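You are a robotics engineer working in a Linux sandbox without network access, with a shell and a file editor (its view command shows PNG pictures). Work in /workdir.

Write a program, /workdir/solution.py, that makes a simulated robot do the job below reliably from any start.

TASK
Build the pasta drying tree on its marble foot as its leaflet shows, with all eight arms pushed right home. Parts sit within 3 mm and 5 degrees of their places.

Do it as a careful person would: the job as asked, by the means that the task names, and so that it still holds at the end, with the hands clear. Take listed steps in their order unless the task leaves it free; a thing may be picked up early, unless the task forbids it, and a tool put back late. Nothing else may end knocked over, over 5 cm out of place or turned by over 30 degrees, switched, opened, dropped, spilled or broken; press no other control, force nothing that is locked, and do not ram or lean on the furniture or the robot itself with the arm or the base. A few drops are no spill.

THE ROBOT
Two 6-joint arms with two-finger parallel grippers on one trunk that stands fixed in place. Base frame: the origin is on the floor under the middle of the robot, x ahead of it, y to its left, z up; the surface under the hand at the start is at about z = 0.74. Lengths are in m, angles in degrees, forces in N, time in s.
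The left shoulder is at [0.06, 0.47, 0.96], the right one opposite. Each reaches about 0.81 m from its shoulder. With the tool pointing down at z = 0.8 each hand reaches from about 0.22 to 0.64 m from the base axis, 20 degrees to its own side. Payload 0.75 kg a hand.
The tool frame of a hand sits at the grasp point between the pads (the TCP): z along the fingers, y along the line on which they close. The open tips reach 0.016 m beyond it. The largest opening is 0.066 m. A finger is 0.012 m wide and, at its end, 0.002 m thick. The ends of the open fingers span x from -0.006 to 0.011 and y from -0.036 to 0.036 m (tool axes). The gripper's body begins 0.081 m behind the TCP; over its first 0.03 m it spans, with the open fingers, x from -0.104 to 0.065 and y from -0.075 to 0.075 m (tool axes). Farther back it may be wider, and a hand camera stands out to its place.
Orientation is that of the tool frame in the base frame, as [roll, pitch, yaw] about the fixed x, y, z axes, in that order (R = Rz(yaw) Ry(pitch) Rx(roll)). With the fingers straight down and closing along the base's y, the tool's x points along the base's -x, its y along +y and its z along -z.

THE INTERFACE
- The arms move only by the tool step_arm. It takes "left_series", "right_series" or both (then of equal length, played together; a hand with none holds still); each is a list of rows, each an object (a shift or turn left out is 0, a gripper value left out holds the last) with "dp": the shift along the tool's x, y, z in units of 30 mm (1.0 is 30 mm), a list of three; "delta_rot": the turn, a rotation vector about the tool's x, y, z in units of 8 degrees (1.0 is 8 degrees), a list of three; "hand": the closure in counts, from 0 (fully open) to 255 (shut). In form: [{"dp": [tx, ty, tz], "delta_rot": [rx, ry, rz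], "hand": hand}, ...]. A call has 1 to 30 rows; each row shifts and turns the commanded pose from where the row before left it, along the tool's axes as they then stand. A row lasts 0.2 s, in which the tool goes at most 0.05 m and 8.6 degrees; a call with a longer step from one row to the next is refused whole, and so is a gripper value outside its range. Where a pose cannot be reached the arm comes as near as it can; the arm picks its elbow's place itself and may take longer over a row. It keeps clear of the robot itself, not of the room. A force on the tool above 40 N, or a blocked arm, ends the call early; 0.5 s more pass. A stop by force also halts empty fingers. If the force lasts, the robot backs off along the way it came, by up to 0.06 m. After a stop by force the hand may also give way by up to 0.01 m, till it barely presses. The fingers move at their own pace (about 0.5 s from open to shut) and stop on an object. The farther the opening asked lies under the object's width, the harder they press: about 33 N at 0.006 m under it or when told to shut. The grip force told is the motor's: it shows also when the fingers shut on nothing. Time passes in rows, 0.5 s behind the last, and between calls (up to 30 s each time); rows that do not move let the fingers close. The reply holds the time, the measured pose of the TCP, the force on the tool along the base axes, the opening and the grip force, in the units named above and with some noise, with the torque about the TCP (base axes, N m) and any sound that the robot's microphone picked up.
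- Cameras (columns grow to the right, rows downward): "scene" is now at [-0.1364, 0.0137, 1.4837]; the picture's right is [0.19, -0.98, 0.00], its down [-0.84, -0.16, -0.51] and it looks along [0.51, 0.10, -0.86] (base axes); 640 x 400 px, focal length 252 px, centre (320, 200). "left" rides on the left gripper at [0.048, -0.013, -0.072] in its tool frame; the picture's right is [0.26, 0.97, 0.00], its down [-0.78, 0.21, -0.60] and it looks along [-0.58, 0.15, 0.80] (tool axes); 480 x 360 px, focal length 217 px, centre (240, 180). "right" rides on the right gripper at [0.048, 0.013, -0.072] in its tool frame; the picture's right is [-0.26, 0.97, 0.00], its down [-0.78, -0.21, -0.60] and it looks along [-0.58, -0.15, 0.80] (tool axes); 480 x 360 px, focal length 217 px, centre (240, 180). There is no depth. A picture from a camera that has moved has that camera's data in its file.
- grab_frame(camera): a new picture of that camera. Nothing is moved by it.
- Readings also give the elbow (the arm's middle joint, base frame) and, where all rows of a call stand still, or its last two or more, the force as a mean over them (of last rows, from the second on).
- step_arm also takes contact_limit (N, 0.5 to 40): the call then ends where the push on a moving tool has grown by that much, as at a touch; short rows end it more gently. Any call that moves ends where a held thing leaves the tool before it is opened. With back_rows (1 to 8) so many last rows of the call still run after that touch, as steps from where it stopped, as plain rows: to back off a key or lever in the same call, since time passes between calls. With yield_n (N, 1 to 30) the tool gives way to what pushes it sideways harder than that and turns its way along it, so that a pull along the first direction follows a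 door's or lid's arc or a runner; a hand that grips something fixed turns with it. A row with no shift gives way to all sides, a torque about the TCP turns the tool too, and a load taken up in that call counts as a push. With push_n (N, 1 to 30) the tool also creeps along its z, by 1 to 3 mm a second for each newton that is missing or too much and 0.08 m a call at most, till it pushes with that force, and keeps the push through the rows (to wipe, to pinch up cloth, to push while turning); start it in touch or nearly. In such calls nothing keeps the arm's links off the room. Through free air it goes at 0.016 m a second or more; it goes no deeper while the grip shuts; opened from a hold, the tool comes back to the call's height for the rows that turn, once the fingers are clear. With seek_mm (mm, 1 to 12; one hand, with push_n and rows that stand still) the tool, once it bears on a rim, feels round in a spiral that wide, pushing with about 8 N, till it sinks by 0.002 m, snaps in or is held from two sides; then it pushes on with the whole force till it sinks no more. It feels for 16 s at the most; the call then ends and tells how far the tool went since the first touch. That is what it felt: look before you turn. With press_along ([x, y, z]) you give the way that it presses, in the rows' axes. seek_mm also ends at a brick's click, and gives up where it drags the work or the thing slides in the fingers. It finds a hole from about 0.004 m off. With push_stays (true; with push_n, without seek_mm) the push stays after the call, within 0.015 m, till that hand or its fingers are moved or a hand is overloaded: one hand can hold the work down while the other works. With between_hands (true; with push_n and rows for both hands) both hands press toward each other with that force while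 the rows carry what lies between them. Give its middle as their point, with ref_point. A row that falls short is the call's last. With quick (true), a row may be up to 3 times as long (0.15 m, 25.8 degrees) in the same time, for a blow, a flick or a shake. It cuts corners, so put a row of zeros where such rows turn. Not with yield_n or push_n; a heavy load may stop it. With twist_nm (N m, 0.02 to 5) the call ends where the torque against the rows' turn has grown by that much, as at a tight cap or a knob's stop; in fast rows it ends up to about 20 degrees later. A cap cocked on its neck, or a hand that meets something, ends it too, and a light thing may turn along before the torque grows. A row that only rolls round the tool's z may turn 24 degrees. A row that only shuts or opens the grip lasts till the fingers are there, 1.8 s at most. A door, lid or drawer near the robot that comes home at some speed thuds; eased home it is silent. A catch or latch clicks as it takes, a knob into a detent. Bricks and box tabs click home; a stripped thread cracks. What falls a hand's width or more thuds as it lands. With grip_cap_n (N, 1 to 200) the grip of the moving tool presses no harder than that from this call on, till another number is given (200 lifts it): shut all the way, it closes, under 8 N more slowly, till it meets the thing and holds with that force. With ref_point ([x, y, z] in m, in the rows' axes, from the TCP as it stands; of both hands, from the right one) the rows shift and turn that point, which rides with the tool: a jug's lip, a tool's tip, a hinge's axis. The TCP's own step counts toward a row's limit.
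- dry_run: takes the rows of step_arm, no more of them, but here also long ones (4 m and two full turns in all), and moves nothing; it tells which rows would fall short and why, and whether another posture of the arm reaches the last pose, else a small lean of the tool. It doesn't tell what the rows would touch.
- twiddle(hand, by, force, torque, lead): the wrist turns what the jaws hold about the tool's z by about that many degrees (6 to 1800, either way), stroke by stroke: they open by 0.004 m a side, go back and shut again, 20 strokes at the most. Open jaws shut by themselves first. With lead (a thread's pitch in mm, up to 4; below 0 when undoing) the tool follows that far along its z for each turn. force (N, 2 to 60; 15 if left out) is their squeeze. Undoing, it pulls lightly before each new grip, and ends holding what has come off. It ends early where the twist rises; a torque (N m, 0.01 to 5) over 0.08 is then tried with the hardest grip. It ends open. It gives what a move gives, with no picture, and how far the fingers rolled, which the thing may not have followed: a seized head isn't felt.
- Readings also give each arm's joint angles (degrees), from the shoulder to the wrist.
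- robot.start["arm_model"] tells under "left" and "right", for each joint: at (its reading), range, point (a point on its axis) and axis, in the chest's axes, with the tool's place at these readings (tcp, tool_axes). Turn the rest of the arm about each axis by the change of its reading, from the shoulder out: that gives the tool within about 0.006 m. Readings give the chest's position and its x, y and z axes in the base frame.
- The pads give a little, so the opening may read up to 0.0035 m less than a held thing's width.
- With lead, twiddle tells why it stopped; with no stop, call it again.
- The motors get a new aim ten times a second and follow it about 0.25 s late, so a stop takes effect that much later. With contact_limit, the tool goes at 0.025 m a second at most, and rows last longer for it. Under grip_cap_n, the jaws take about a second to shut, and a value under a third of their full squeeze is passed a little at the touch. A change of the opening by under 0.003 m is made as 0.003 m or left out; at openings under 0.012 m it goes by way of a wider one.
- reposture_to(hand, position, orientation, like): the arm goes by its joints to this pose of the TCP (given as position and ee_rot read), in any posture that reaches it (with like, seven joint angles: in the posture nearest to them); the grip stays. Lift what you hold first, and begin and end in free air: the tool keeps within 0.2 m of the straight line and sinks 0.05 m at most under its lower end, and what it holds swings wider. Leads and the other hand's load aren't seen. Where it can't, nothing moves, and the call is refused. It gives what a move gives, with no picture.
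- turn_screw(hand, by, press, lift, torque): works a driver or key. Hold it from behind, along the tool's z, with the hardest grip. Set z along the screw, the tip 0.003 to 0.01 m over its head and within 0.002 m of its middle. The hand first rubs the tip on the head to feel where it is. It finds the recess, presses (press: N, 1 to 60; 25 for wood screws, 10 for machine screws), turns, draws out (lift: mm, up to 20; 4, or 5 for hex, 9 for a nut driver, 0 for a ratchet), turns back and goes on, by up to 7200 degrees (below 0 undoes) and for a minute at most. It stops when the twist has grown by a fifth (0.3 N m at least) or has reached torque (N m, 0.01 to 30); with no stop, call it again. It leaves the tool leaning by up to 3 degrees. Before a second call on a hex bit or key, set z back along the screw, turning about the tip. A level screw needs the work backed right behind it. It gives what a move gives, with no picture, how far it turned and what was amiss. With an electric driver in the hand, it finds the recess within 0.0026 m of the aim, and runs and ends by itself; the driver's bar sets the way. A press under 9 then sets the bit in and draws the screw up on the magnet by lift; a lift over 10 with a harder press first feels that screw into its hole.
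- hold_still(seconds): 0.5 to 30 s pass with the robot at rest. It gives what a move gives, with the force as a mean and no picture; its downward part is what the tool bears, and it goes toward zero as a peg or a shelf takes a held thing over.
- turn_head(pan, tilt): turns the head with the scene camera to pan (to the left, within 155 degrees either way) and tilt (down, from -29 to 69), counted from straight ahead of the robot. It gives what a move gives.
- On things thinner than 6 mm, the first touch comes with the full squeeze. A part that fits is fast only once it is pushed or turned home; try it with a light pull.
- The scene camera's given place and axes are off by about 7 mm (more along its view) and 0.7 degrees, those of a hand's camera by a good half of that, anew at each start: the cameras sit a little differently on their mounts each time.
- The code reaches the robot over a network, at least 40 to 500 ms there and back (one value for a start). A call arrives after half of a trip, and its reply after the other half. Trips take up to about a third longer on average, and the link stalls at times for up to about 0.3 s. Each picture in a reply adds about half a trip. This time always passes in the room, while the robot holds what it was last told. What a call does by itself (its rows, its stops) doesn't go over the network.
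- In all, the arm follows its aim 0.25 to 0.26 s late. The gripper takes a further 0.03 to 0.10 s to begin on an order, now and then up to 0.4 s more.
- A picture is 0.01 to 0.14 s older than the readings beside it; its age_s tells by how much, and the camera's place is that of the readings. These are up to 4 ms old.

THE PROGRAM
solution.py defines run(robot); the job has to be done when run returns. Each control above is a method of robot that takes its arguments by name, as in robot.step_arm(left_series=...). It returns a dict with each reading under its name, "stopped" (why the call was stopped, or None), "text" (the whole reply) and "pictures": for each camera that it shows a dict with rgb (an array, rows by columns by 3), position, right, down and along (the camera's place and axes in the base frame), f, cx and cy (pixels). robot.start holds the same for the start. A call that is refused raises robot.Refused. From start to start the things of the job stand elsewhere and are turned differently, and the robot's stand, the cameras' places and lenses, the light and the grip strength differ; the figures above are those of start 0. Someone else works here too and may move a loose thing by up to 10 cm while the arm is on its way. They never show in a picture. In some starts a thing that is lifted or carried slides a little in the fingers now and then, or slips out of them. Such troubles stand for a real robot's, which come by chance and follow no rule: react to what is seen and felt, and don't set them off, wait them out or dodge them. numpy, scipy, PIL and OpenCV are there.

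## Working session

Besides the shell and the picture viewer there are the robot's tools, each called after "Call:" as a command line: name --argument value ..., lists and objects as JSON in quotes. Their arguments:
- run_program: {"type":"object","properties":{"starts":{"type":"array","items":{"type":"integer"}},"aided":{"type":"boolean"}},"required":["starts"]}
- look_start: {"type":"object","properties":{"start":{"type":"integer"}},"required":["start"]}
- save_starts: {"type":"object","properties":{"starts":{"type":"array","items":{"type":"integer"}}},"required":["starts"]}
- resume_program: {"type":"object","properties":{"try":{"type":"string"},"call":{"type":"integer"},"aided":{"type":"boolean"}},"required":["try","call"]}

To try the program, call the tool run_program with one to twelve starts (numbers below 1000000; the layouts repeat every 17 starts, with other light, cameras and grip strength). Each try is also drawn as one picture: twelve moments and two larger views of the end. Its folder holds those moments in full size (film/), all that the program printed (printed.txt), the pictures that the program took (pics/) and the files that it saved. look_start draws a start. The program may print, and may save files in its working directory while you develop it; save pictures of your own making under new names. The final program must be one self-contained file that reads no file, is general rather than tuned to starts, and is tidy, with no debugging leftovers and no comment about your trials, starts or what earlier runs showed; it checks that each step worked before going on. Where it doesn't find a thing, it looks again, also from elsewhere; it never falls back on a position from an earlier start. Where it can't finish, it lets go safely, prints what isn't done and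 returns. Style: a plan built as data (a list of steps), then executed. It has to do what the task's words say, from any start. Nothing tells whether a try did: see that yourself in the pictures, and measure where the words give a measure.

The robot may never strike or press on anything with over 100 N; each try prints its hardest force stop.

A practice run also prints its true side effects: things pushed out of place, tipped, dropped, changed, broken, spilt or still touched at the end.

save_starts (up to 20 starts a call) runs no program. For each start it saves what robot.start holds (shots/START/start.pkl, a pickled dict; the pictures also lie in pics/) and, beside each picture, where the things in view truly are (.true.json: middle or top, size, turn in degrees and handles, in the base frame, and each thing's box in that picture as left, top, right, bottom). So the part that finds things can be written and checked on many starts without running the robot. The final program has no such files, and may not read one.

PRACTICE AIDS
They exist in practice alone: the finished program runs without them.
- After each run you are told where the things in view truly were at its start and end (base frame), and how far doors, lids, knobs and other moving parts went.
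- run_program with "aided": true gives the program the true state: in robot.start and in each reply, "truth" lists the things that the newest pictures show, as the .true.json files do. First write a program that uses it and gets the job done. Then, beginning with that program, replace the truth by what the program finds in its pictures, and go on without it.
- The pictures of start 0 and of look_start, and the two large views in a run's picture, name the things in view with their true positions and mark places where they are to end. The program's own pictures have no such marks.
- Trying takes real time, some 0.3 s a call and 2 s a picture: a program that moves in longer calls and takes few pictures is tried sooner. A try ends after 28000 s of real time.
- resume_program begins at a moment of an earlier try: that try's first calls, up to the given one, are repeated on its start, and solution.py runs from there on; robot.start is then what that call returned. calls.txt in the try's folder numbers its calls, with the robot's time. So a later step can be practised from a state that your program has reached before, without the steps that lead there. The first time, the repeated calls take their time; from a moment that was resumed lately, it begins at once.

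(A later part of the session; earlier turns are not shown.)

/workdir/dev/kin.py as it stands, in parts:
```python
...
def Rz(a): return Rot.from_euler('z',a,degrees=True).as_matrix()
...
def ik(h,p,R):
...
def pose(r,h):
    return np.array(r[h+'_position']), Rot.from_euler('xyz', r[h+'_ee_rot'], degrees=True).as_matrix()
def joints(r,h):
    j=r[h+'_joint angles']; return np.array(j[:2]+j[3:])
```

View /tmp/a.png

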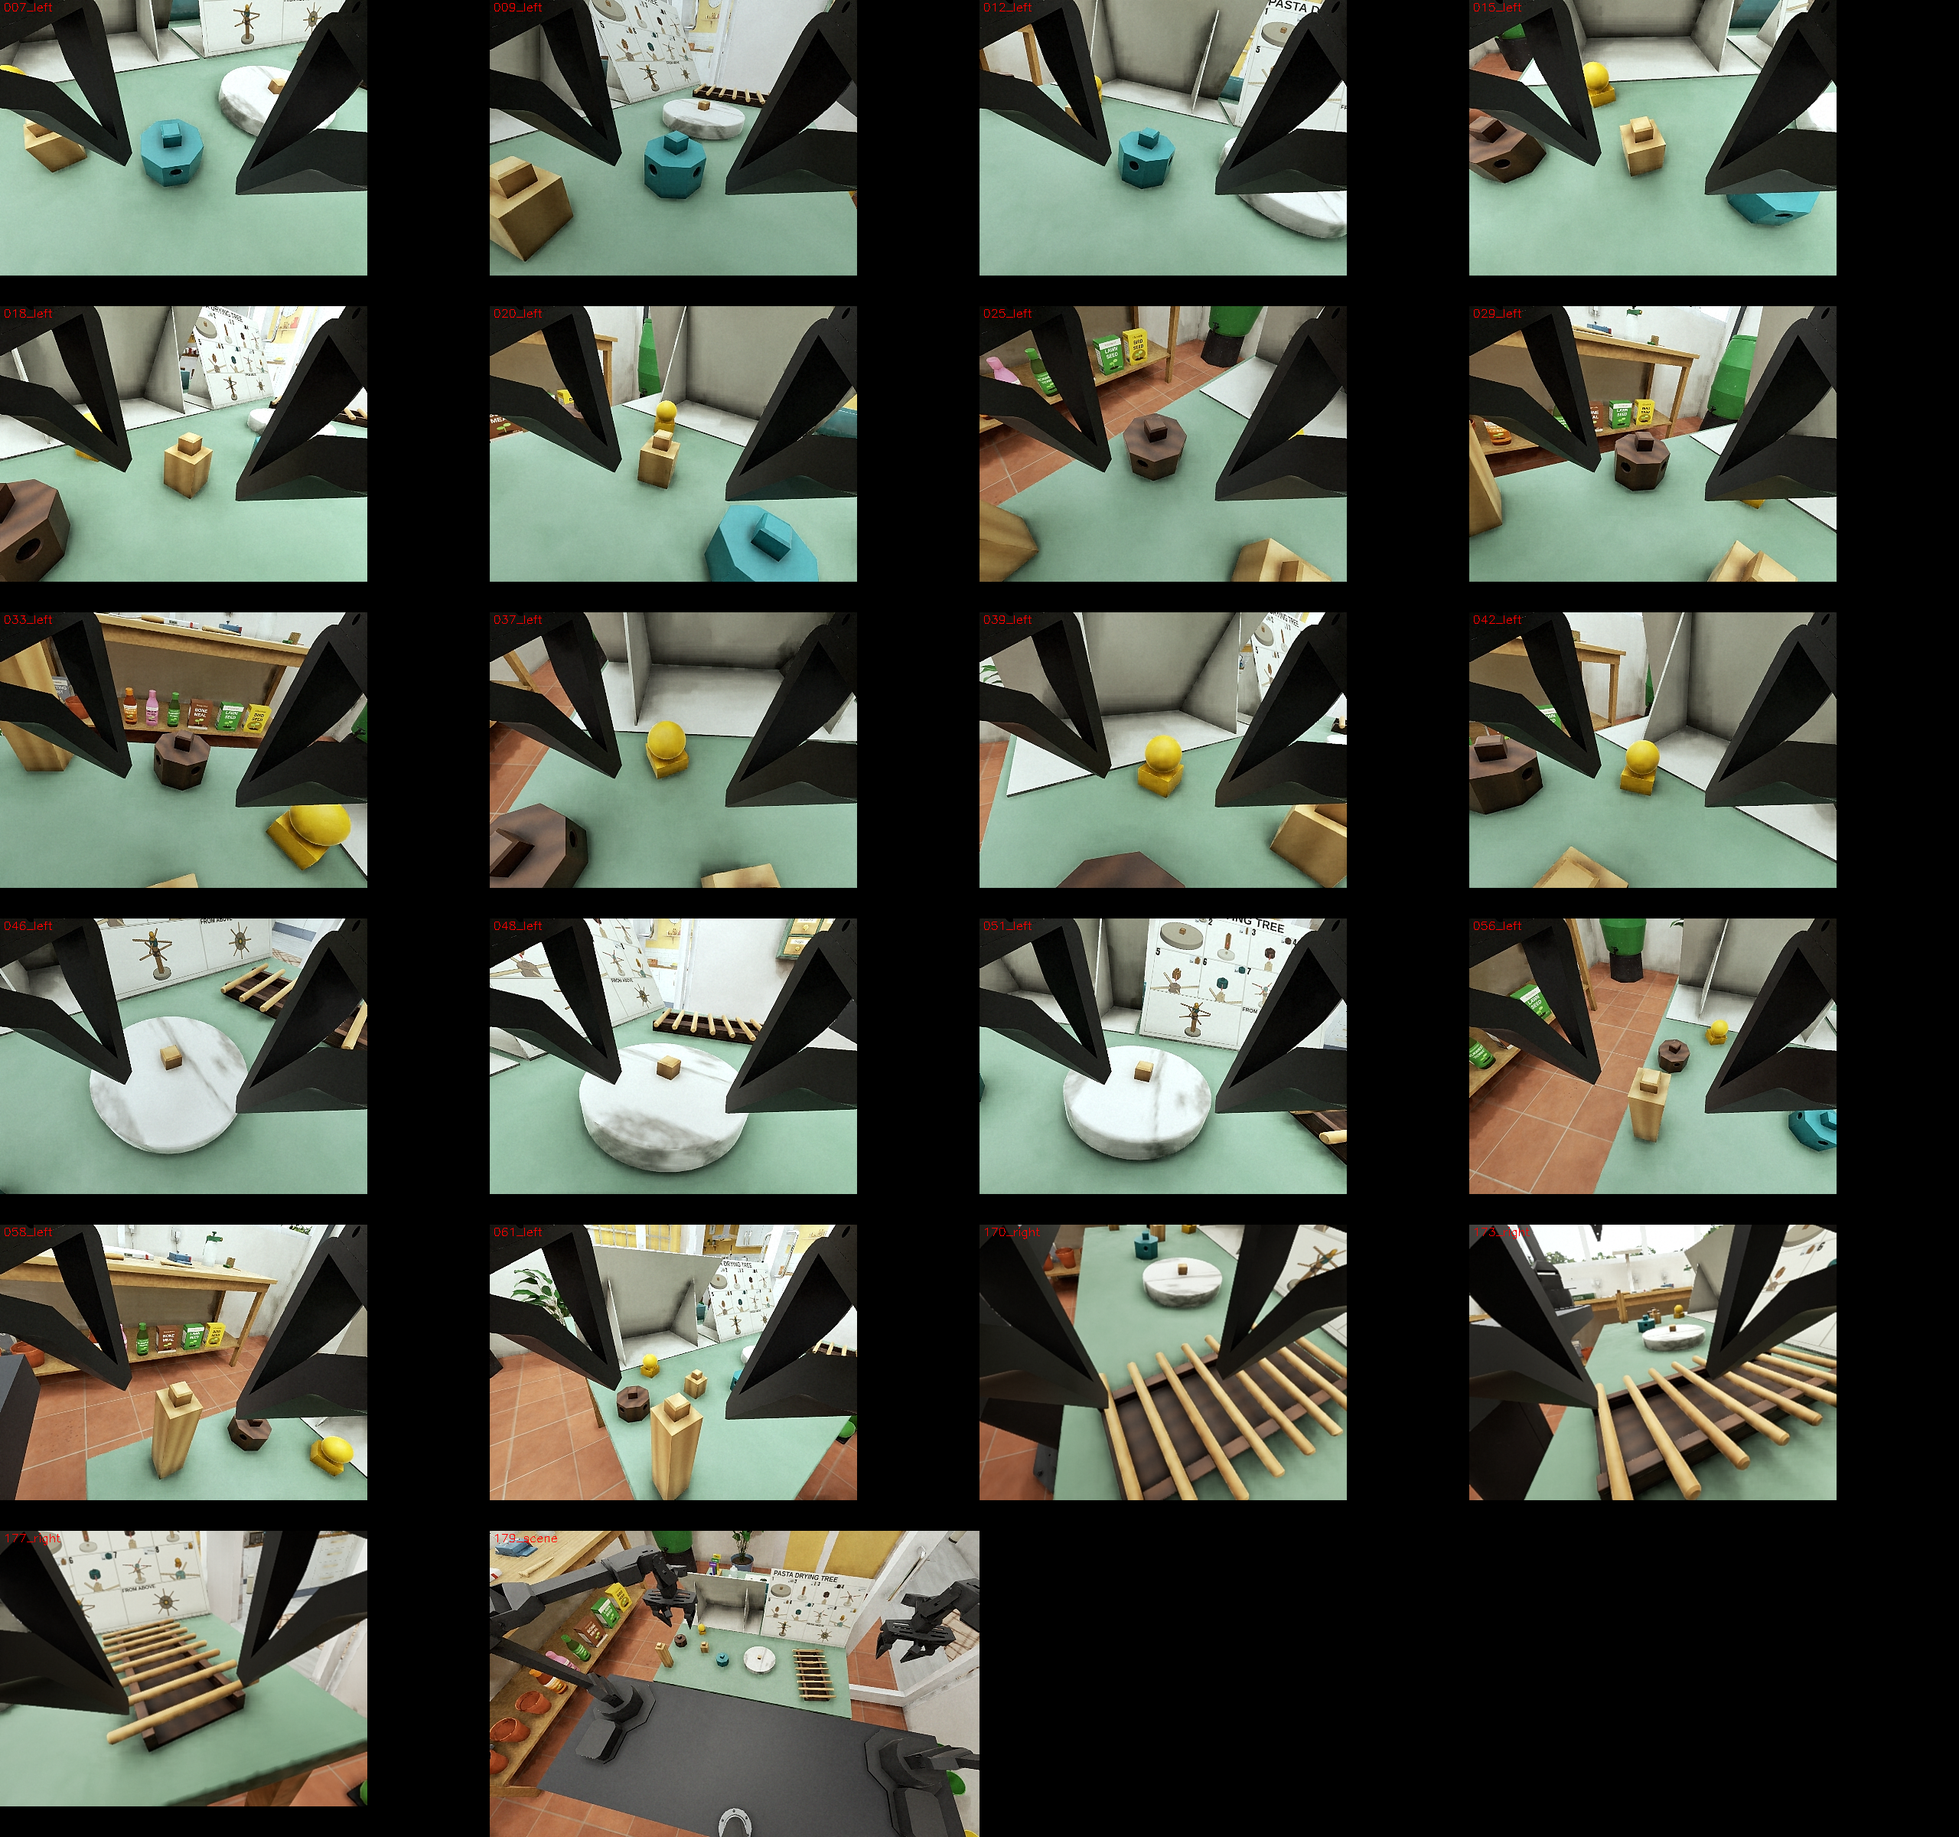

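```bash
cd /workdir; cat > /tmp/a.py <<'E'
import sys; sys.path.insert(0,'dev')
from kin import *
import pickle
np.set_printoptions(precision=2,suppress=True,linewidth=200)
L=pickle.load(open('runs/004_start0/log.pkl','rb'))
prev=None
for i,e in enumerate(L):
    if e['tag'].startswith('pic'): continue
    h=e['tag'].split()[-1]
    qm=ik(h,*pose(e['r'],h)); qc=ik(h,*e['cmd'][h]); qj=joints(e['r'],h)
    if i<50 and i%3==0 or 50<i<80 or i>160: print(i,e['tag'][:4],h[0],qm,'ik-j',qm-qj,'m-c',qm-qc, 'dq',qm-prev if prev is not None else '')
    prev=qm
E
python3 /tmp/a.py
```

```text
0 go r r [ 26.44 -16.44 109.55   0.31  87.06  26.12] ik-j [-0.06 -0.14  0.05  0.01 -0.04  0.02] m-c [-0.13  0.75 -0.37  0.31 -0.2  -0.44] dq 
6 go l l [ 55.51  16.03 124.67 -42.22  28.61  86.37] ik-j [ 0.01 -0.17  0.17 -0.02  0.01  0.07] m-c [-0.28 -0.99  0.73 -0.17 -0.8  -0.1 ] dq [ 29.36  -0.32  -2.06 -86.1    1.02 172.56]
9 go l l [ 26.12  19.21 113.19   0.79  46.79   1.28] ik-j [ 0.02 -0.09  0.19 -0.01 -0.11  0.08] m-c [ 0.33 -0.7  -0.43  0.79  0.32 -0.17] dq [ -6.77   7.65  16.61   0.35 -25.17 -31.37]
15 go l l [32.78 11.53 97.17  0.44 71.4  32.54] ik-j [-0.02 -0.07  0.17  0.04 -0.1   0.04] m-c [-0.12 -0.12  1.01  0.44 -0.8  -0.36] dq [ -7.96  -3.42 -29.32  43.2   42.99 -55.03]
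30 go l l [ 27.08  26.85 105.29 -32.04  34.57  72.37] ik-j [-0.02 -0.15  0.19 -0.04 -0.03  0.07] m-c [-0.03 -0.67  0.48  1.17 -0.37 -0.98] dq [ 23.63  -0.42  -3.02 -67.52   1.55 145.89]
33 go l l [51.02 44.37 67.66  0.42 67.66  1.26] ik-j [ 0.02 -0.13  0.06  0.02 -0.04  0.06] m-c [-0.15 -0.82  0.55  0.42 -0.03  0.24] dq [ 18.34  31.37 -28.93   0.25  -4.3  -31.46]
39 go l l [33.2  13.2  96.53  0.39 71.94 32.87] ik-j [ 0.   -0.1   0.03 -0.11  0.04  0.07] m-c [ 0.3   1.55  0.38  0.39 -0.26 -0.04] dq [-28.04 -23.03   9.32  27.32  30.49 -31.17]
45 go l l [-11.73 -22.26 141.09  23.29  53.43 -74.32] ik-j [-0.03 -0.16  0.09 -0.01  0.03  0.08] m-c [-0.09 -0.88  1.18  1.37 -0.3  -0.81] dq [ -39.29   -4.41    4.59   45.38   -4.34 -163.15]
48 walk l [47.89 13.11 91.2  -1.31 50.61  3.63] ik-j [-0.01 -0.09  0.1  -0.01  0.01  0.03] m-c [ 0.28 -0.69  0.37  0.12  0.21  0.36] dq [ 0.05  0.38 -0.44  0.03  0.06 -0.06]
51 walk l [47.   14.29 89.42 -0.88 51.09  2.63] ik-j [ 0.   -0.11  0.02 -0.08 -0.01  0.13] m-c [ 0.29 -0.63  0.24  0.06  0.19  0.5 ] dq [-0.22  0.39 -0.57  0.13  0.28 -0.28]
52 walk l [46.66 14.59 89.05 -0.64 51.07  2.08] ik-j [-0.04 -0.21  0.25 -0.04 -0.13  0.08] m-c [ 0.24 -0.73  0.42  0.13 -0.    0.31] dq [-0.34  0.29 -0.38  0.24 -0.02 -0.55]
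53 walk l [46.64 14.61 89.   -0.63 51.1   2.06] ik-j [ 0.04 -0.19  0.2  -0.03 -0.1   0.06] m-c [-0.07 -0.32 -0.19  0.31  0.2  -0.08] dq [-0.02  0.02 -0.05  0.01  0.03 -0.02]
54 walk l [46.78 14.64 89.1  -0.62 51.07  2.27] ik-j [-0.02 -0.16  0.1  -0.02 -0.13 -0.03] m-c [-0.23  0.09 -0.65  0.47  0.34 -0.24] dq [ 0.13  0.03  0.1   0.   -0.03  0.21]
55 walk l [47.19 14.59 89.61 -0.88 51.01  2.91] ik-j [-0.01 -0.21  0.21 -0.08 -0.09  0.11] m-c [-0.11  0.42 -0.69  0.38  0.45  0.02] dq [ 0.41 -0.05  0.51 -0.26 -0.05  0.64]
56 walk l [47.41 14.66 90.09 -0.97 50.96  3.18] ik-j [ 0.01 -0.04 -0.01 -0.07  0.06  0.08] m-c [-0.19  0.86 -0.74  0.45  0.56 -0.09] dq [ 0.22  0.07  0.49 -0.09 -0.05  0.27]
57 walk l [47.78 14.57 90.66 -1.11 50.69  3.52] ik-j [-0.02 -0.13  0.16 -0.01 -0.01  0.02] m-c [-0.13  1.14 -0.71  0.49  0.44 -0.14] dq [ 0.37 -0.09  0.57 -0.13 -0.27  0.34]
58 walk l [48.06 14.56 91.22 -1.23 50.55  3.86] ik-j [-0.04 -0.14  0.12  0.07 -0.05 -0.04] m-c [-0.15  1.5  -0.68  0.54  0.46 -0.19] dq [ 0.28 -0.01  0.56 -0.12 -0.14  0.35]
59 walk l [48.35 14.28 91.88 -1.51 50.28  4.31] ik-j [-0.05 -0.12  0.18 -0.01 -0.12  0.01] m-c [-0.18  1.59 -0.55  0.44  0.34 -0.14] dq [ 0.28 -0.28  0.66 -0.27 -0.27  0.44]
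60 walk l [48.65 13.88 92.23 -1.67 50.33  4.69] ik-j [-0.05 -0.12  0.13  0.03  0.03 -0.01] m-c [-0.18  1.55 -0.71  0.46  0.53 -0.16] dq [ 0.31 -0.39  0.36 -0.16  0.05  0.38]
61 walk l [48.98 13.72 92.61 -1.84 50.12  5.1 ] ik-j [-0.02 -0.08  0.11  0.06 -0.08 -0.  ] m-c [-0.18  1.75 -0.84  0.46  0.46 -0.16] dq [ 0.32 -0.17  0.38 -0.17 -0.2   0.41]
62 walk l [49.34 13.16 93.29 -2.16 50.02  5.64] ik-j [ 0.04 -0.14  0.09 -0.06  0.02  0.14] m-c [-0.14  1.55 -0.66  0.32  0.49 -0.03] dq [ 0.36 -0.55  0.68 -0.32 -0.1   0.54]
63 walk l [49.36 13.11 93.38 -2.19 49.89  5.67] ik-j [ 0.06 -0.09  0.18 -0.09 -0.11  0.17] m-c [ 0.21  1.14 -0.08  0.12  0.23  0.42] dq [ 0.02 -0.05  0.09 -0.03 -0.13  0.04]
64 walk l [49.04 13.15 93.24 -2.09 49.98  5.23] ik-j [ 0.04 -0.05  0.14 -0.09 -0.02  0.13] m-c [0.2  0.82 0.3  0.03 0.18 0.38] dq [-0.32  0.04 -0.13  0.09  0.09 -0.44]
65 walk l [48.77 13.13 92.73 -1.86 49.99  4.82] ik-j [-0.03 -0.07  0.13 -0.06 -0.01  0.12] m-c [0.25 0.44 0.31 0.08 0.05 0.37] dq [-0.27 -0.02 -0.51  0.23  0.01 -0.41]
66 walk l [48.43 13.13 92.18 -1.58 50.13  4.32] ik-j [ 0.03 -0.07  0.08  0.02  0.03  0.02] m-c [0.22 0.07 0.28 0.19 0.04 0.27] dq [-0.34 -0.   -0.55  0.28  0.14 -0.5 ]
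67 walk l [48.18 13.1  91.66 -1.46 50.27  4.  ] ik-j [-0.02 -0.2   0.16  0.04 -0.03 -0.  ] m-c [ 0.27 -0.32  0.29  0.13  0.03  0.34] dq [-0.26 -0.03 -0.52  0.11  0.14 -0.32]
68 walk l [47.83 13.28 91.08 -1.29 50.37  3.56] ik-j [ 0.03 -0.12  0.08  0.01 -0.03  0.06] m-c [ 0.22 -0.52  0.24  0.14 -0.03  0.29] dq [-0.35  0.18 -0.58  0.18  0.1  -0.44]
69 walk l [47.55 13.56 90.57 -1.13 50.59  3.21] ik-j [-0.05 -0.14  0.17 -0.03 -0.01  0.01] m-c [ 0.25 -0.61  0.28  0.13  0.02  0.32] dq [-0.27  0.29 -0.51  0.15  0.22 -0.35]
70 walk l [47.25 13.78 90.2  -1.02 50.74  2.95] ik-j [ 0.05 -0.12  0.1  -0.12 -0.06  0.15] m-c [ 0.24 -0.77  0.45  0.08  0.01  0.44] dq [-0.31  0.22 -0.37  0.12  0.15 -0.26]
71 walk l [46.98 14.27 89.52 -0.86 51.02  2.6 ] ik-j [-0.02 -0.13  0.12 -0.06  0.02  0.1 ] m-c [ 0.26 -0.66  0.34  0.07  0.12  0.46] dq [-0.27  0.48 -0.67  0.16  0.28 -0.35]
72 walk l [46.68 14.74 88.92 -0.65 51.05  2.1 ] ik-j [-0.02 -0.06  0.12 -0.05 -0.05  0.1 ] m-c [ 0.26 -0.57  0.29  0.12 -0.03  0.33] dq [-0.3   0.48 -0.6   0.21  0.02 -0.5 ]
73 walk l [46.62 14.8  88.83 -0.61 51.18  2.03] ik-j [ 0.02 -0.1   0.03 -0.01 -0.02  0.03] m-c [-0.09 -0.13 -0.36  0.32  0.28 -0.11] dq [-0.06  0.05 -0.09  0.04  0.13 -0.08]
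74 walk l [46.85 14.75 89.2  -0.65 51.15  2.36] ik-j [ 0.05 -0.15  0.1  -0.05  0.05  0.06] m-c [-0.15  0.2  -0.54  0.45  0.42 -0.15] dq [ 0.23 -0.05  0.37 -0.04 -0.03  0.33]
75 walk l [47.19 14.74 89.52 -0.87 51.14  2.9 ] ik-j [ 0.09 -0.06  0.12 -0.07  0.04  0.1 ] m-c [-0.12  0.57 -0.77  0.39  0.58  0.01] dq [ 0.34 -0.01  0.32 -0.22 -0.01  0.54]
76 walk l [47.38 14.74 90.14 -0.95 50.93  3.14] ik-j [-0.02 -0.06  0.04 -0.05  0.03  0.14] m-c [-0.22  0.95 -0.7   0.47  0.53 -0.13] dq [ 0.19  0.    0.61 -0.08 -0.21  0.24]
77 walk l [47.81 14.67 90.6  -1.11 50.85  3.54] ik-j [ 0.01 -0.13  0.1  -0.01  0.05  0.04] m-c [-0.1   1.24 -0.78  0.49  0.61 -0.12] dq [ 0.43 -0.07  0.46 -0.15 -0.08  0.4 ]
78 walk l [47.84 14.59 91.32 -1.24 50.51  3.67] ik-j [ 0.04 -0.11  0.12 -0.14 -0.09  0.17] m-c [ 0.21  1.57 -0.64  0.21  0.45  0.35] dq [ 0.04 -0.08  0.73 -0.13 -0.34  0.13]
79 walk l [47.52 14.24 91.85 -1.15 50.33  3.23] ik-j [ 0.02 -0.06  0.15 -0.05 -0.07  0.03] m-c [ 0.17  1.63 -0.68  0.15  0.45  0.26] dq [-0.33 -0.35  0.53  0.09 -0.18 -0.44]
```

```bash
cd /workdir; cat > dev/vis.py <<'E'
import numpy as np, cv2
from scipy.spatial.transform import Rotation as Rot
def T_(R=np.eye(3),p=(0,0,0)):
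    T=np.eye(4);T[:3,:3]=R;T[:3,3]=p;return T
def inv(T): return T_(T[:3,:3].T,-T[:3,:3].T@T[:3,3])
def app(T,P): return np.asarray(P)@T[:3,:3].T+T[:3,3]
def unit(v): return v/np.linalg.norm(v,axis=-1,keepdims=True)
class Shape:
    def __init__(s): s.P=[];s.D=[];s.A=[];s.B=[];s.smooth=[];s.solids=[];s.ball=None;s.verts=[]
    def edge(s,a,b,n1,n2,smooth=False,gap=0.002,end=0.001):
        L=np.linalg.norm(b-a); n=max(1,int(round((L-2*end)/gap)))
        for k in range(n):
            t=0.5 if n==1 else (end+(L-2*end)*(k+0.5)/n)/L
            s.P.append(a+(b-a)*t);s.D.append((b-a)/L);s.A.append(n1);s.B.append(n2);s.smooth.append(smooth)
    def prism(s,n,levels,turn=0,gap=0.002,soft=()):
        ang=np.radians(turn)+2*np.pi*np.arange(n)/n; k=1/np.cos(np.pi/n) if n<=8 else 1
        rings=[np.c_[r*k*np.cos(ang+np.pi/n),r*k*np.sin(ang+np.pi/n),np.full(n,z)] for r,z in levels]
        N=[unit(np.c_[(z1-z0)*np.cos(ang),(z1-z0)*np.sin(ang),np.full(n,r0-r1)]) for (r0,z0),(r1,z1) in zip(levels,levels[1:])]
        allN=[np.tile([0,0,-1.],(n,1))]+N+[np.tile([0,0,1.],(n,1))]
        for j,ring in enumerate(rings):
            for i in range(n):
                s.edge(ring[i-1],ring[i],allN[j][i],allN[j+1][i],j in soft,gap,0.001 if n<=8 else 0)
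                if j+1<len(rings) and levels[j+1][1]-levels[j][1]>0.003: s.edge(ring[i],rings[j+1][i],N[j][i],N[j][(i+1)%n],n>8,gap)
        nn=np.vstack(N+[[0,0,-1],[0,0,1]]); V=np.vstack(rings)
        s.solids.append((nn,(V@nn.T).max(0))); s.verts.append(V); return s
    def ring(s,c,n,r,m=16):
        n=np.array(n,float);u=np.cross(n,[0,0,1.]);v=np.array([0,0,1.])
        for a in 2*np.pi*np.arange(m)/m:
            s.P.append(c+r*(np.cos(a)*u+np.sin(a)*v));s.D.append(-np.sin(a)*u+np.cos(a)*v);s.A.append(n);s.B.append(n);s.smooth.append(False)
    def sphere(s,z,r):
        s.ball=(z,r); i=np.arange(60)+0.5; ph=np.arccos(1-2*i/60); th=np.pi*(1+5**.5)*i
        nn=np.c_[np.sin(ph)*np.cos(th),np.sin(ph)*np.sin(th),np.cos(ph)]
        s.solids.append((nn,nn[:,2]*z+r*0.97)); s.verts.append(nn*r+[0,0,z]); return s
    def done(s):
        for k in 'P D A B smooth'.split(): setattr(s,k,np.array(getattr(s,k)))
        return s
    def hides(s,eye,P,grow=0.0):
        hid=np.zeros(len(P),bool); d=P-eye; L=np.linalg.norm(d,axis=1)
        for nn,off in s.solids:
            den=d@nn.T; t=(off+grow-nn@eye)/np.where(abs(den)<1e-12,1e-12,den)
            t0=np.where(den<0,t,-np.inf).max(1); t1=np.where(den>=0,t,np.inf).min(1)
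            hid|=(np.minimum(t1,1)-np.maximum(t0,0))*L>0.0012
        return hid
    def outline(s,eye):
        v=unit(eye-s.P); a=(v*s.A).sum(1); b=(v*s.B).sum(1)
        sil=a*b<0; ok=np.where(s.smooth,sil,np.maximum(a,b)>0.04)
        idx=np.flatnonzero(ok);P,D,sil=s.P[ok],s.D[ok],sil[ok]
        if s.ball:
            z,r=s.ball;c=np.array([0,0,z]);w=eye-c;d=np.linalg.norm(w);w/=d;u=unit(np.cross(w,[0.01,0,1.]));v=np.cross(w,u)
            an=np.linspace(0,2*np.pi,48,endpoint=False)[:,None]
            P=np.vstack([P,c+w*r*r/d+r*np.sqrt(1-(r/d)**2)*(np.cos(an)*u+np.sin(an)*v)]);D=np.vstack([D,-np.sin(an)*u+np.cos(an)*v]);sil=np.r_[sil,np.ones(48,bool)];idx=np.r_[idx,-np.ones(48,int)]
        vis=~s.hides(eye,P,-0.0001)
        return P[vis],D[vis],sil[vis],idx[vis]
class View:
    def __init__(s,pic,mask=None):
        s.rgb=pic['rgb'];s.f=pic['f'];s.c=np.array([pic['cx'],pic['cy']])-0.5
        R=np.array([pic['right'],pic['down'],pic['along']]).T; s.T=T_(Rot.from_matrix(R).as_matrix(),pic['position'])
        s.img=cv2.GaussianBlur(np.log(s.rgb.astype(np.float32)+40)*100,(0,0),0.7)
        s.free=np.ones(s.rgb.shape[:2],bool) if mask is None else ~mask
    def px(s,Q): return Q[...,:2]/Q[...,2:]*s.f+s.c
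    def points(s,shape,T,others=()):
        P,D,sil,idx=shape.outline(inv(T)[:3,3]); Q=app(T,P); ok=Q[:,2]>0.02
        for sh,To in others: ok&=~sh.hides(inv(To)[:3,3],app(inv(To),Q),0.0008)
        P,D,Q,sil,idx=P[ok],D[ok],Q[ok],sil[ok],idx[ok]
        u=s.px(Q); t=unit(s.px(Q+1e-4*D@T[:3,:3].T)-u+1e-12); H,W=s.free.shape
        ok=(u[:,0]>3)&(u[:,0]<W-4)&(u[:,1]>3)&(u[:,1]<H-4)
        ui=np.round(u[ok]).astype(int); ok[ok]=s.free[ui[:,1],ui[:,0]]
        return P[ok],u[ok],np.c_[-t[ok,1],t[ok,0]],sil[ok],idx[ok]
    def peaks(s,u,n,reach):
        k=np.arange(-reach-1.5,reach+1.51,0.5); t=np.c_[n[:,1],-n[:,0]]; prof=0
        for a in (-1,0,1):
            m=(u[:,None]+k[None,:,None]*n[:,None]+a*t[:,None]).astype(np.float32)
            prof=prof+cv2.remap(s.img,m[...,0],m[...,1],cv2.INTER_CUBIC,borderMode=cv2.BORDER_REPLICATE)/3
        g=np.linalg.norm(prof[:,2:]-prof[:,:-2],axis=2); k=k[1:-1]
        l,c,r=g[:,:-2],g[:,1:-1],g[:,2:]; pk=(c>=l)&(c>r)
        off=k[1:-1]+0.25*np.clip((l-r)/np.minimum(l-2*c+r,-1e-6),-1,1)
        return off,np.where(pk,c,0)
    def match(s,u,n,reach):
        off,g=s.peaks(u,n,reach)
        sc=np.sqrt(g)*np.exp(-0.5*(off/(0.8*reach))**2); j=sc.argmax(1); i=np.arange(len(u))
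        return off[i,j],g[i,j]
def twist(T,x,c):
    R=Rot.from_rotvec(x[3:]).as_matrix(); return T_(R,c-R@c+x[:3])@T
def jac(view,Q,n,c):
    z=Q[:,2:]; g=view.f*np.c_[n/z,-(n*Q[:,:2]).sum(1,keepdims=True)/z**2]
    return np.c_[g,np.cross(Q-c,g)]
def fit(view,shape,T,sig=(0.02,6),others=(),reaches=(6,5,4,3,2.5,2,2,2)):
    T0=T.copy(); mid=shape.P.mean(0); W0=np.diag(np.r_[[1/sig[0]**2]*3,[1/np.radians(sig[1])**2]*3])
    for reach in reaches:
        P,u,n,sil,idx=view.points(shape,T,others)
        if len(P)<10: return T,0,None
        d,g=view.match(u,n,reach); w0=np.clip(g/12,0,1)*(g>2); c=app(T,mid)
        J=jac(view,app(T,P),n,c); e0=np.r_[app(T0,mid)-c,Rot.from_matrix(T0[:3,:3]@T[:3,:3].T).as_rotvec()]; x=np.zeros(6)
        for it in range(6):
            r=d-J@x; w=w0/(1+(r/(0.25*reach*(2 if it<2 else 1)))**2)**2/(0.5*reach)**2
            H=J.T@(J*w[:,None])+W0; x=np.linalg.solve(H,J.T@(w*d)+W0@e0)
        T=twist(T,x,c)
    r=d-J@x
    return T,float(np.mean((abs(r)<0.8)&(g>3))),dict(P=P,u=u,n=n,d=d,g=g,r=r,w=w,H=H,idx=idx,sil=sil)
def search(view,shape,Ts,span=30,others=(),keep=3):
    im=cv2.GaussianBlur(view.img,(0,0),0.8); gx=cv2.Sobel(im,-1,1,0)/8; gy=cv2.Sobel(im,-1,0,1)/8
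    if not hasattr(view,'ori'):
        maps=[]
        for a in np.arange(8)*np.pi/8:
            al=np.linalg.norm(gx*np.cos(a)+gy*np.sin(a),axis=2); ac=np.linalg.norm(-gx*np.sin(a)+gy*np.cos(a),axis=2)
            m=np.clip(al-1.0*ac,0,None); m=m/(m+5); m[~view.free]=0.15
            maps.append(cv2.GaussianBlur(cv2.dilate(m.astype(np.float32),np.ones((3,3))),(0,0),1.0))
        view.ori=np.pad(np.array(maps),((0,0),(100,100),(100,100)))
    out=[]
    for T in Ts:
        P,u,n,sil,idx=view.points(shape,T,others)
        if len(P)<10: continue
        b=np.round(np.arctan2(n[:,1],n[:,0])/np.pi*8).astype(int)%8; ui=np.round(u).astype(int)+100
        acc=np.zeros((2*span+1,2*span+1),np.float32)
        for k,(x,y) in zip(b,ui): acc+=view.ori[k,y-span:y+span+1,x-span:x+span+1]
        dy,dx=np.unravel_index(acc.argmax(),acc.shape); c=app(T,shape.P.mean(0))
        a=unit(c); b=unit(a/a[2]+np.array([dx-span,dy-span,0])/view.f)
        out.append((acc.max()/len(P),T_(Rot.from_rotvec(np.cross(a,b)).as_matrix())@T))
    out.sort(key=lambda o:-o[0]); return out[:keep]
def draw(view,items,box=None,sc=5):
    im=cv2.resize(view.rgb[:,:,::-1],None,fx=sc,fy=sc,interpolation=cv2.INTER_CUBIC); U=[]
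    for shape,T,others in items:
        P,u,n,sil,idx=view.points(shape,T,others); U.append(u)
        for p in u: cv2.circle(im,tuple(int(v) for v in np.round((p+0.5)*sc-0.5)),1,(0,0,255) if sc>1 else (255,0,255),-1)
    if box:
        c=np.vstack(U); c=(c.min(0)+c.max(0))/2; im=cv2.getRectSubPix(im,(box*sc,box*sc),tuple(float(v) for v in c*sc))
    return im[::-1,::-1].copy()
E
cat > dev/models.py <<'E'
from vis import *
def tenon(s,z,w,h,ch,turn=0): return s.prism(4,[(w/2,z),(w/2,z+h-ch),(w/2-ch,z+h)],turn,soft=(1,))
def hub(H=0.036,w=0.016,h=0.015,ch=0.0015,hz=0.024,hr=0.0065,R=0.028):
    s=Shape().prism(8,[(R,0),(R,H)]); tenon(s,H,w,h,ch)
    for a in np.arange(4)*np.pi/2:
        n=np.array([np.cos(a),np.sin(a),0]); s.ring(n*R+[0,0,hz],n,hr)
    return s.done()
def post(H=0.04,w=0.016,h=0.015,ch=0.0015,R=0.017):
    s=Shape().prism(4,[(R,0),(R,H)]); return tenon(s,H,w,h,ch).done()
def foot(H=0.025,w=0.016,h=0.016,ch=0.0015,R=0.075,rc=0.002):
    s=Shape().prism(96,[(R,0),(R,H-rc),(R-rc,H)],gap=0.005,soft=(1,2)); return tenon(s,H,w,h,ch).done()
def finial(H=0.02,R=0.015,z=0.035,r=0.018):
    return Shape().prism(4,[(R,0),(R,H)]).sphere(z,r).done()
E
cat > /tmp/a.py <<'E'
import sys; sys.path.insert(0,'dev')
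from kin import *; from models import *
import pickle
np.set_printoptions(precision=2,suppress=True,linewidth=200)
L=pickle.load(open('runs/004_start0/log.pkl','rb'))
truth={t['name']:t for t in L[0]['r']['truth']}
M={'teal hub':hub(),'dark hub':hub(),'short spacer':post(),'tall column':post(0.13),'marble foot':foot(),'ball finial':finial()}
ims=[];res=[]
for e in L:
    name=e['tag'][4:]
    if name not in M: continue
    rgb=e['pic']['rgb']
    dark=(cv2.morphologyEx((rgb.max(2)<60).astype(np.uint8),cv2.MORPH_OPEN,np.ones((5,5))))
    n,lab=cv2.connectedComponents(dark); keep=set(lab[:,0])|set(lab[:,-1]); keep.discard(0)
    mask=cv2.dilate(np.isin(lab,list(keep)).astype(np.uint8),np.ones((5,5)))>0
    v=View(e['pic'],mask); t=truth[name]; c=np.array(t['centre'][:2]+[0.74])
    Ts=[T_(np.eye(3),(inv(v.T)@T_(Rz(y),c))[:3,3]*(k-1))@inv(v.T)@T_(Rz(y),c) for y in range(0,90,5) for k in (0.94,1,1.06)]
    best=max((fit(v,M[name],T) for sc,T in search(v,M[name],Ts,keep=5)),key=lambda o:o[1])
    T,q,inf=best; W=v.T@T
    yaw=np.degrees(np.arctan2(W[1,0],W[0,0]))
    print(name,round(q,2),(W[:3,3]-c)*1000,'up',np.degrees(W[:2,2]),'yaw',round(yaw%90,1),t['yaw']%90,round(np.median(abs(inf['r'])),2))
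    ims.append(cv2.resize(draw(v,[(M[name],T,())],box=100 if 'foot' not in name and 'col' not in name else 200,sc=4 if 'foot' not in name and 'col' not in name else 2),(400,400))); res.append((name,v,T))
pickle.dump(res,open('/tmp/res.pkl','wb'))
cv2.imwrite('/tmp/a.png',np.vstack([np.hstack([ims[i+j] for i in (1,4,7)]) for j in (0,9)]))
E
python3 /tmp/a.py
```

```text
teal hub 0.96 [-1.49 17.99 -7.45] up [ 3.05 -2.93] yaw 76.1 77.0 0.14
teal hub 0.91 [-5.15  1.73 -8.07] up [ 3.09 -0.34] yaw 74.7 77.0 0.14
teal hub 0.9 [12.41 20.94 -5.42] up [-0.04 -3.5 ] yaw 77.2 77.0 0.17
short spacer 0.93 [-5.71 11.53 -6.93] up [ 3.27 -2.06] yaw 9.5 10.0 0.1
short spacer 0.96 [-4.62 -5.62 -6.6 ] up [2.74 1.08] yaw 8.0 10.0 0.16
short spacer 0.93 [ 7.43 18.5  -4.21] up [ 0.25 -3.2 ] yaw 10.3 10.0 0.14
dark hub 0.83 [-6.09  3.33 -5.17] up [ 3.35 -0.52] yaw 68.0 69.0 0.17
dark hub 0.84 [ 2.93 14.79 -1.82] up [ 1.37 -2.88] yaw 68.9 69.0 0.15
dark hub 0.88 [ 0.83 10.59 -0.23] up [ 2.04 -2.48] yaw 68.7 69.0 0.1
ball finial 0.74 [-10.8    8.1   -2.53] up [ 3.33 -1.26] yaw 25.6 26.0 0.34
ball finial 0.69 [-7.87 -3.12 -6.91] up [2.5  0.69] yaw 23.1 26.0 0.31
ball finial 0.79 [-1.25 11.05 -3.95] up [ 1.44 -2.5 ] yaw 25.8 26.0 0.22
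marble foot 0.92 [ 2.79 19.73 -8.09] up [ 1.38 -3.01] yaw 79.2 79.0 0.2
marble foot 0.74 [ -2.57  12.06 -11.48] up [ 2.6  -1.75] yaw 75.7 79.0 0.3
marble foot 0.82 [10.65 21.03 -7.62] up [ 0.96 -3.81] yaw 79.7 79.0 0.18
tall column 0.97 [-14.57   4.9   -6.41] up [ 3.44 -0.48] yaw 0.7 2.0 0.14
tall column 0.91 [-4.85 15.95 -5.02] up [ 2.02 -2.45] yaw 0.6 2.0 0.17
tall column 0.98 [-11.5   -6.04  -8.18] up [3.33 0.83] yaw 89.8 2.0 0.13
```

View /tmp/a.png

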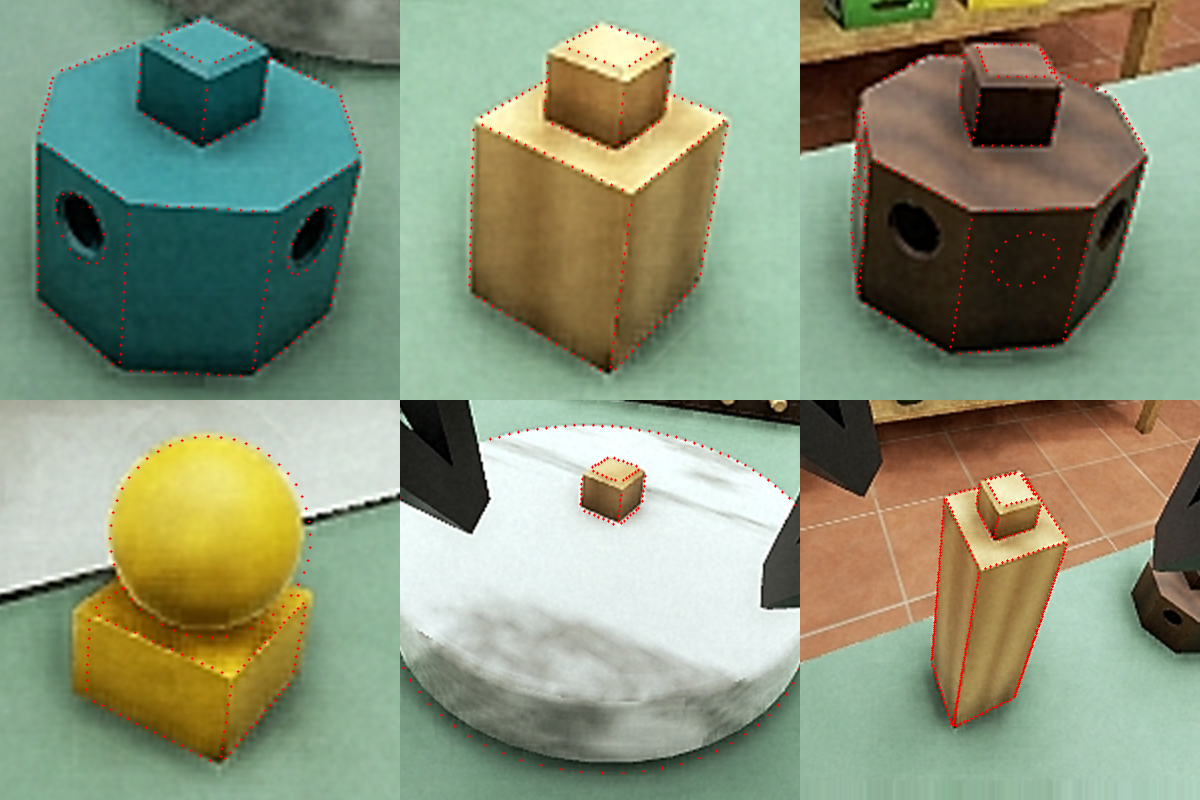

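```bash
cd /workdir; cat > dev/models.py <<'E'
from vis import *
def tenon(s,z,w,h,ch,turn=0): return s.prism(4,[(w/2,z),(w/2,z+h-ch),(w/2-ch,z+h)],turn,soft=(2,))
def hub(turn=0,H=0.036,w=0.016,h=0.015,ch=0.0015,hz=0.025,hr=0.0054,R=0.028,hd=0.001):
    s=Shape().prism(8,[(R,0),(R,H)]); tenon(s,H,w,h,ch)
    for a in np.arange(4)*np.pi/2+np.radians(turn):
        n=np.array([np.cos(a),np.sin(a),0]); s.ring(n*(R-hd)+[0,0,hz],n,hr)
    return s.done()
def post(H=0.04,w=0.016,h=0.015,ch=0.0015,R=0.017):
    s=Shape().prism(4,[(R,0),(R,H)]); return tenon(s,H,w,h,ch).done()
def foot(H=0.026,w=0.016,h=0.015,ch=0.0015,R=0.075,rc=0.002):
    s=Shape().prism(96,[(R,0),(R,H-rc),(R-rc,H)],gap=0.005,soft=(1,2)); return tenon(s,H,w,h,ch).done()
def finial(H=0.018,R=0.017,z=0.035,r=0.018):
    return Shape().prism(4,[(R,0),(R,H)]).sphere(z,r).done()
E
cat > dev/dims.py <<'E'
from models import *
def dims(make,par,free,obs,iters=6):
    par=dict(par); Ts=[T for v,T in obs]
    for it in range(iters):
        sh=make(**par); Hs=np.eye(len(free))*1e4; b=np.zeros(len(free))
        for k,(v,_) in enumerate(obs):
            Ts[k],q,inf=fit(v,sh,Ts[k],reaches=(4,3,2,2) if it<2 else (2,2)); T=Ts[k]
            J=jac(v,app(T,inf['P']),inf['n'],app(T,sh.P.mean(0))); K=[]
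            for f in free:
                p2=dict(par);p2[f]+=1e-7; s2=make(**p2)
                P2=s2.P[inf['idx']].copy() if len(s2.P)==len(sh.P) else inf['P'].copy(); bl=inf['idx']<0
                if bl.any():
                    c=np.array([0,0,sh.ball[0]]); P2[bl]=(inf['P'][bl]-c)*s2.ball[1]/sh.ball[1]+[0,0,s2.ball[0]]
                K.append(((v.px(app(T,P2))-v.px(app(T,inf['P'])))*inf['n']).sum(1)/1e-7)
            K=np.array(K).T; w=inf['w']; A=J.T@(J*w[:,None]); B=J.T@(K*w[:,None])
            Hs+=K.T@(K*w[:,None])-B.T@np.linalg.solve(A,B); b+=K.T@(w*inf['r'])
        x=np.linalg.solve(Hs,b)
        for f,dx in zip(free,x): par[f]+=dx
    print({k:round(v*1000,2) for k,v in par.items()},np.round(np.sqrt(np.diag(np.linalg.inv(Hs)))*300,2))
    return par,Ts
E
cat > /tmp/b.py <<'E'
import sys; sys.path.insert(0,'dev')
from kin import *; from dims import *
import pickle
res=pickle.load(open('/tmp/res.pkl','rb'))
ims=[]
def go(name,make,par,free,box=90,sc=4):
    obs=[(v,T) for n,v,T in res if n==name]; print(name)
    par,Ts=dims(make,par,free,obs,10)
    for k in (0,2): ims.append(cv2.resize(draw(obs[k][0],[(make(**par),Ts[k],())],box,sc),(360,360)))
hp=dict(H=0.0361,w=0.016,h=0.015,ch=0.0015,hz=0.025,hr=0.0054,hd=0.001)
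go('teal hub',hub,hp,['H','w','h','ch','hz','hr','hd'])
go('dark hub',lambda **k:hub(45,**k),hp,['H','w','h','ch','hz','hr','hd'])
go('short spacer',post,dict(H=0.0401,w=0.016,h=0.015,ch=0.0015),['H','w','h','ch'])
go('tall column',post,dict(H=0.1301,w=0.016,h=0.015,ch=0.0015),['H','w','h','ch'],180,2)
go('marble foot',foot,dict(H=0.026,w=0.016,h=0.015,ch=0.0015,rc=0.002),['H','w','h','ch','rc'],240,2)
go('ball finial',finial,dict(H=0.0181,R=0.0171,z=0.035),['H','R','z'])
cv2.imwrite('/tmp/a.png',np.vstack([np.hstack(ims[0:4]),np.hstack(ims[8:12])]))
E
python3 /tmp/b.py
```

```text
teal hub
{'H': np.float64(35.54), 'w': np.float64(16.01), 'h': np.float64(15.62), 'ch': np.float64(2.11), 'hz': np.float64(25.0), 'hr': np.float64(5.4), 'hd': np.float64(1.0)} [0.08 0.05 0.21 0.23 3.   3.   3.  ]
dark hub
{'H': np.float64(35.56), 'w': np.float64(16.03), 'h': np.float64(15.45), 'ch': np.float64(1.95), 'hz': np.float64(25.0), 'hr': np.float64(5.4), 'hd': np.float64(1.0)} [0.08 0.05 0.24 0.27 3.   3.   3.  ]
short spacer
{'H': np.float64(40.42), 'w': np.float64(16.08), 'h': np.float64(15.51), 'ch': np.float64(1.69)} [0.12 0.05 0.19 0.21]
tall column
{'H': np.float64(131.67), 'w': np.float64(16.16), 'h': np.float64(15.23), 'ch': np.float64(1.46)} [0.45 0.04 2.12 2.12]
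marble foot
{'H': np.float64(22.98), 'w': np.float64(15.96), 'h': np.float64(14.94), 'ch': np.float64(1.6), 'rc': np.float64(2.04)} [0.14 0.05 0.25 0.26 0.12]
ball finial
{'H': np.float64(20.88), 'R': np.float64(17.24), 'z': np.float64(37.0)} [0.15 0.03 0.16]
```

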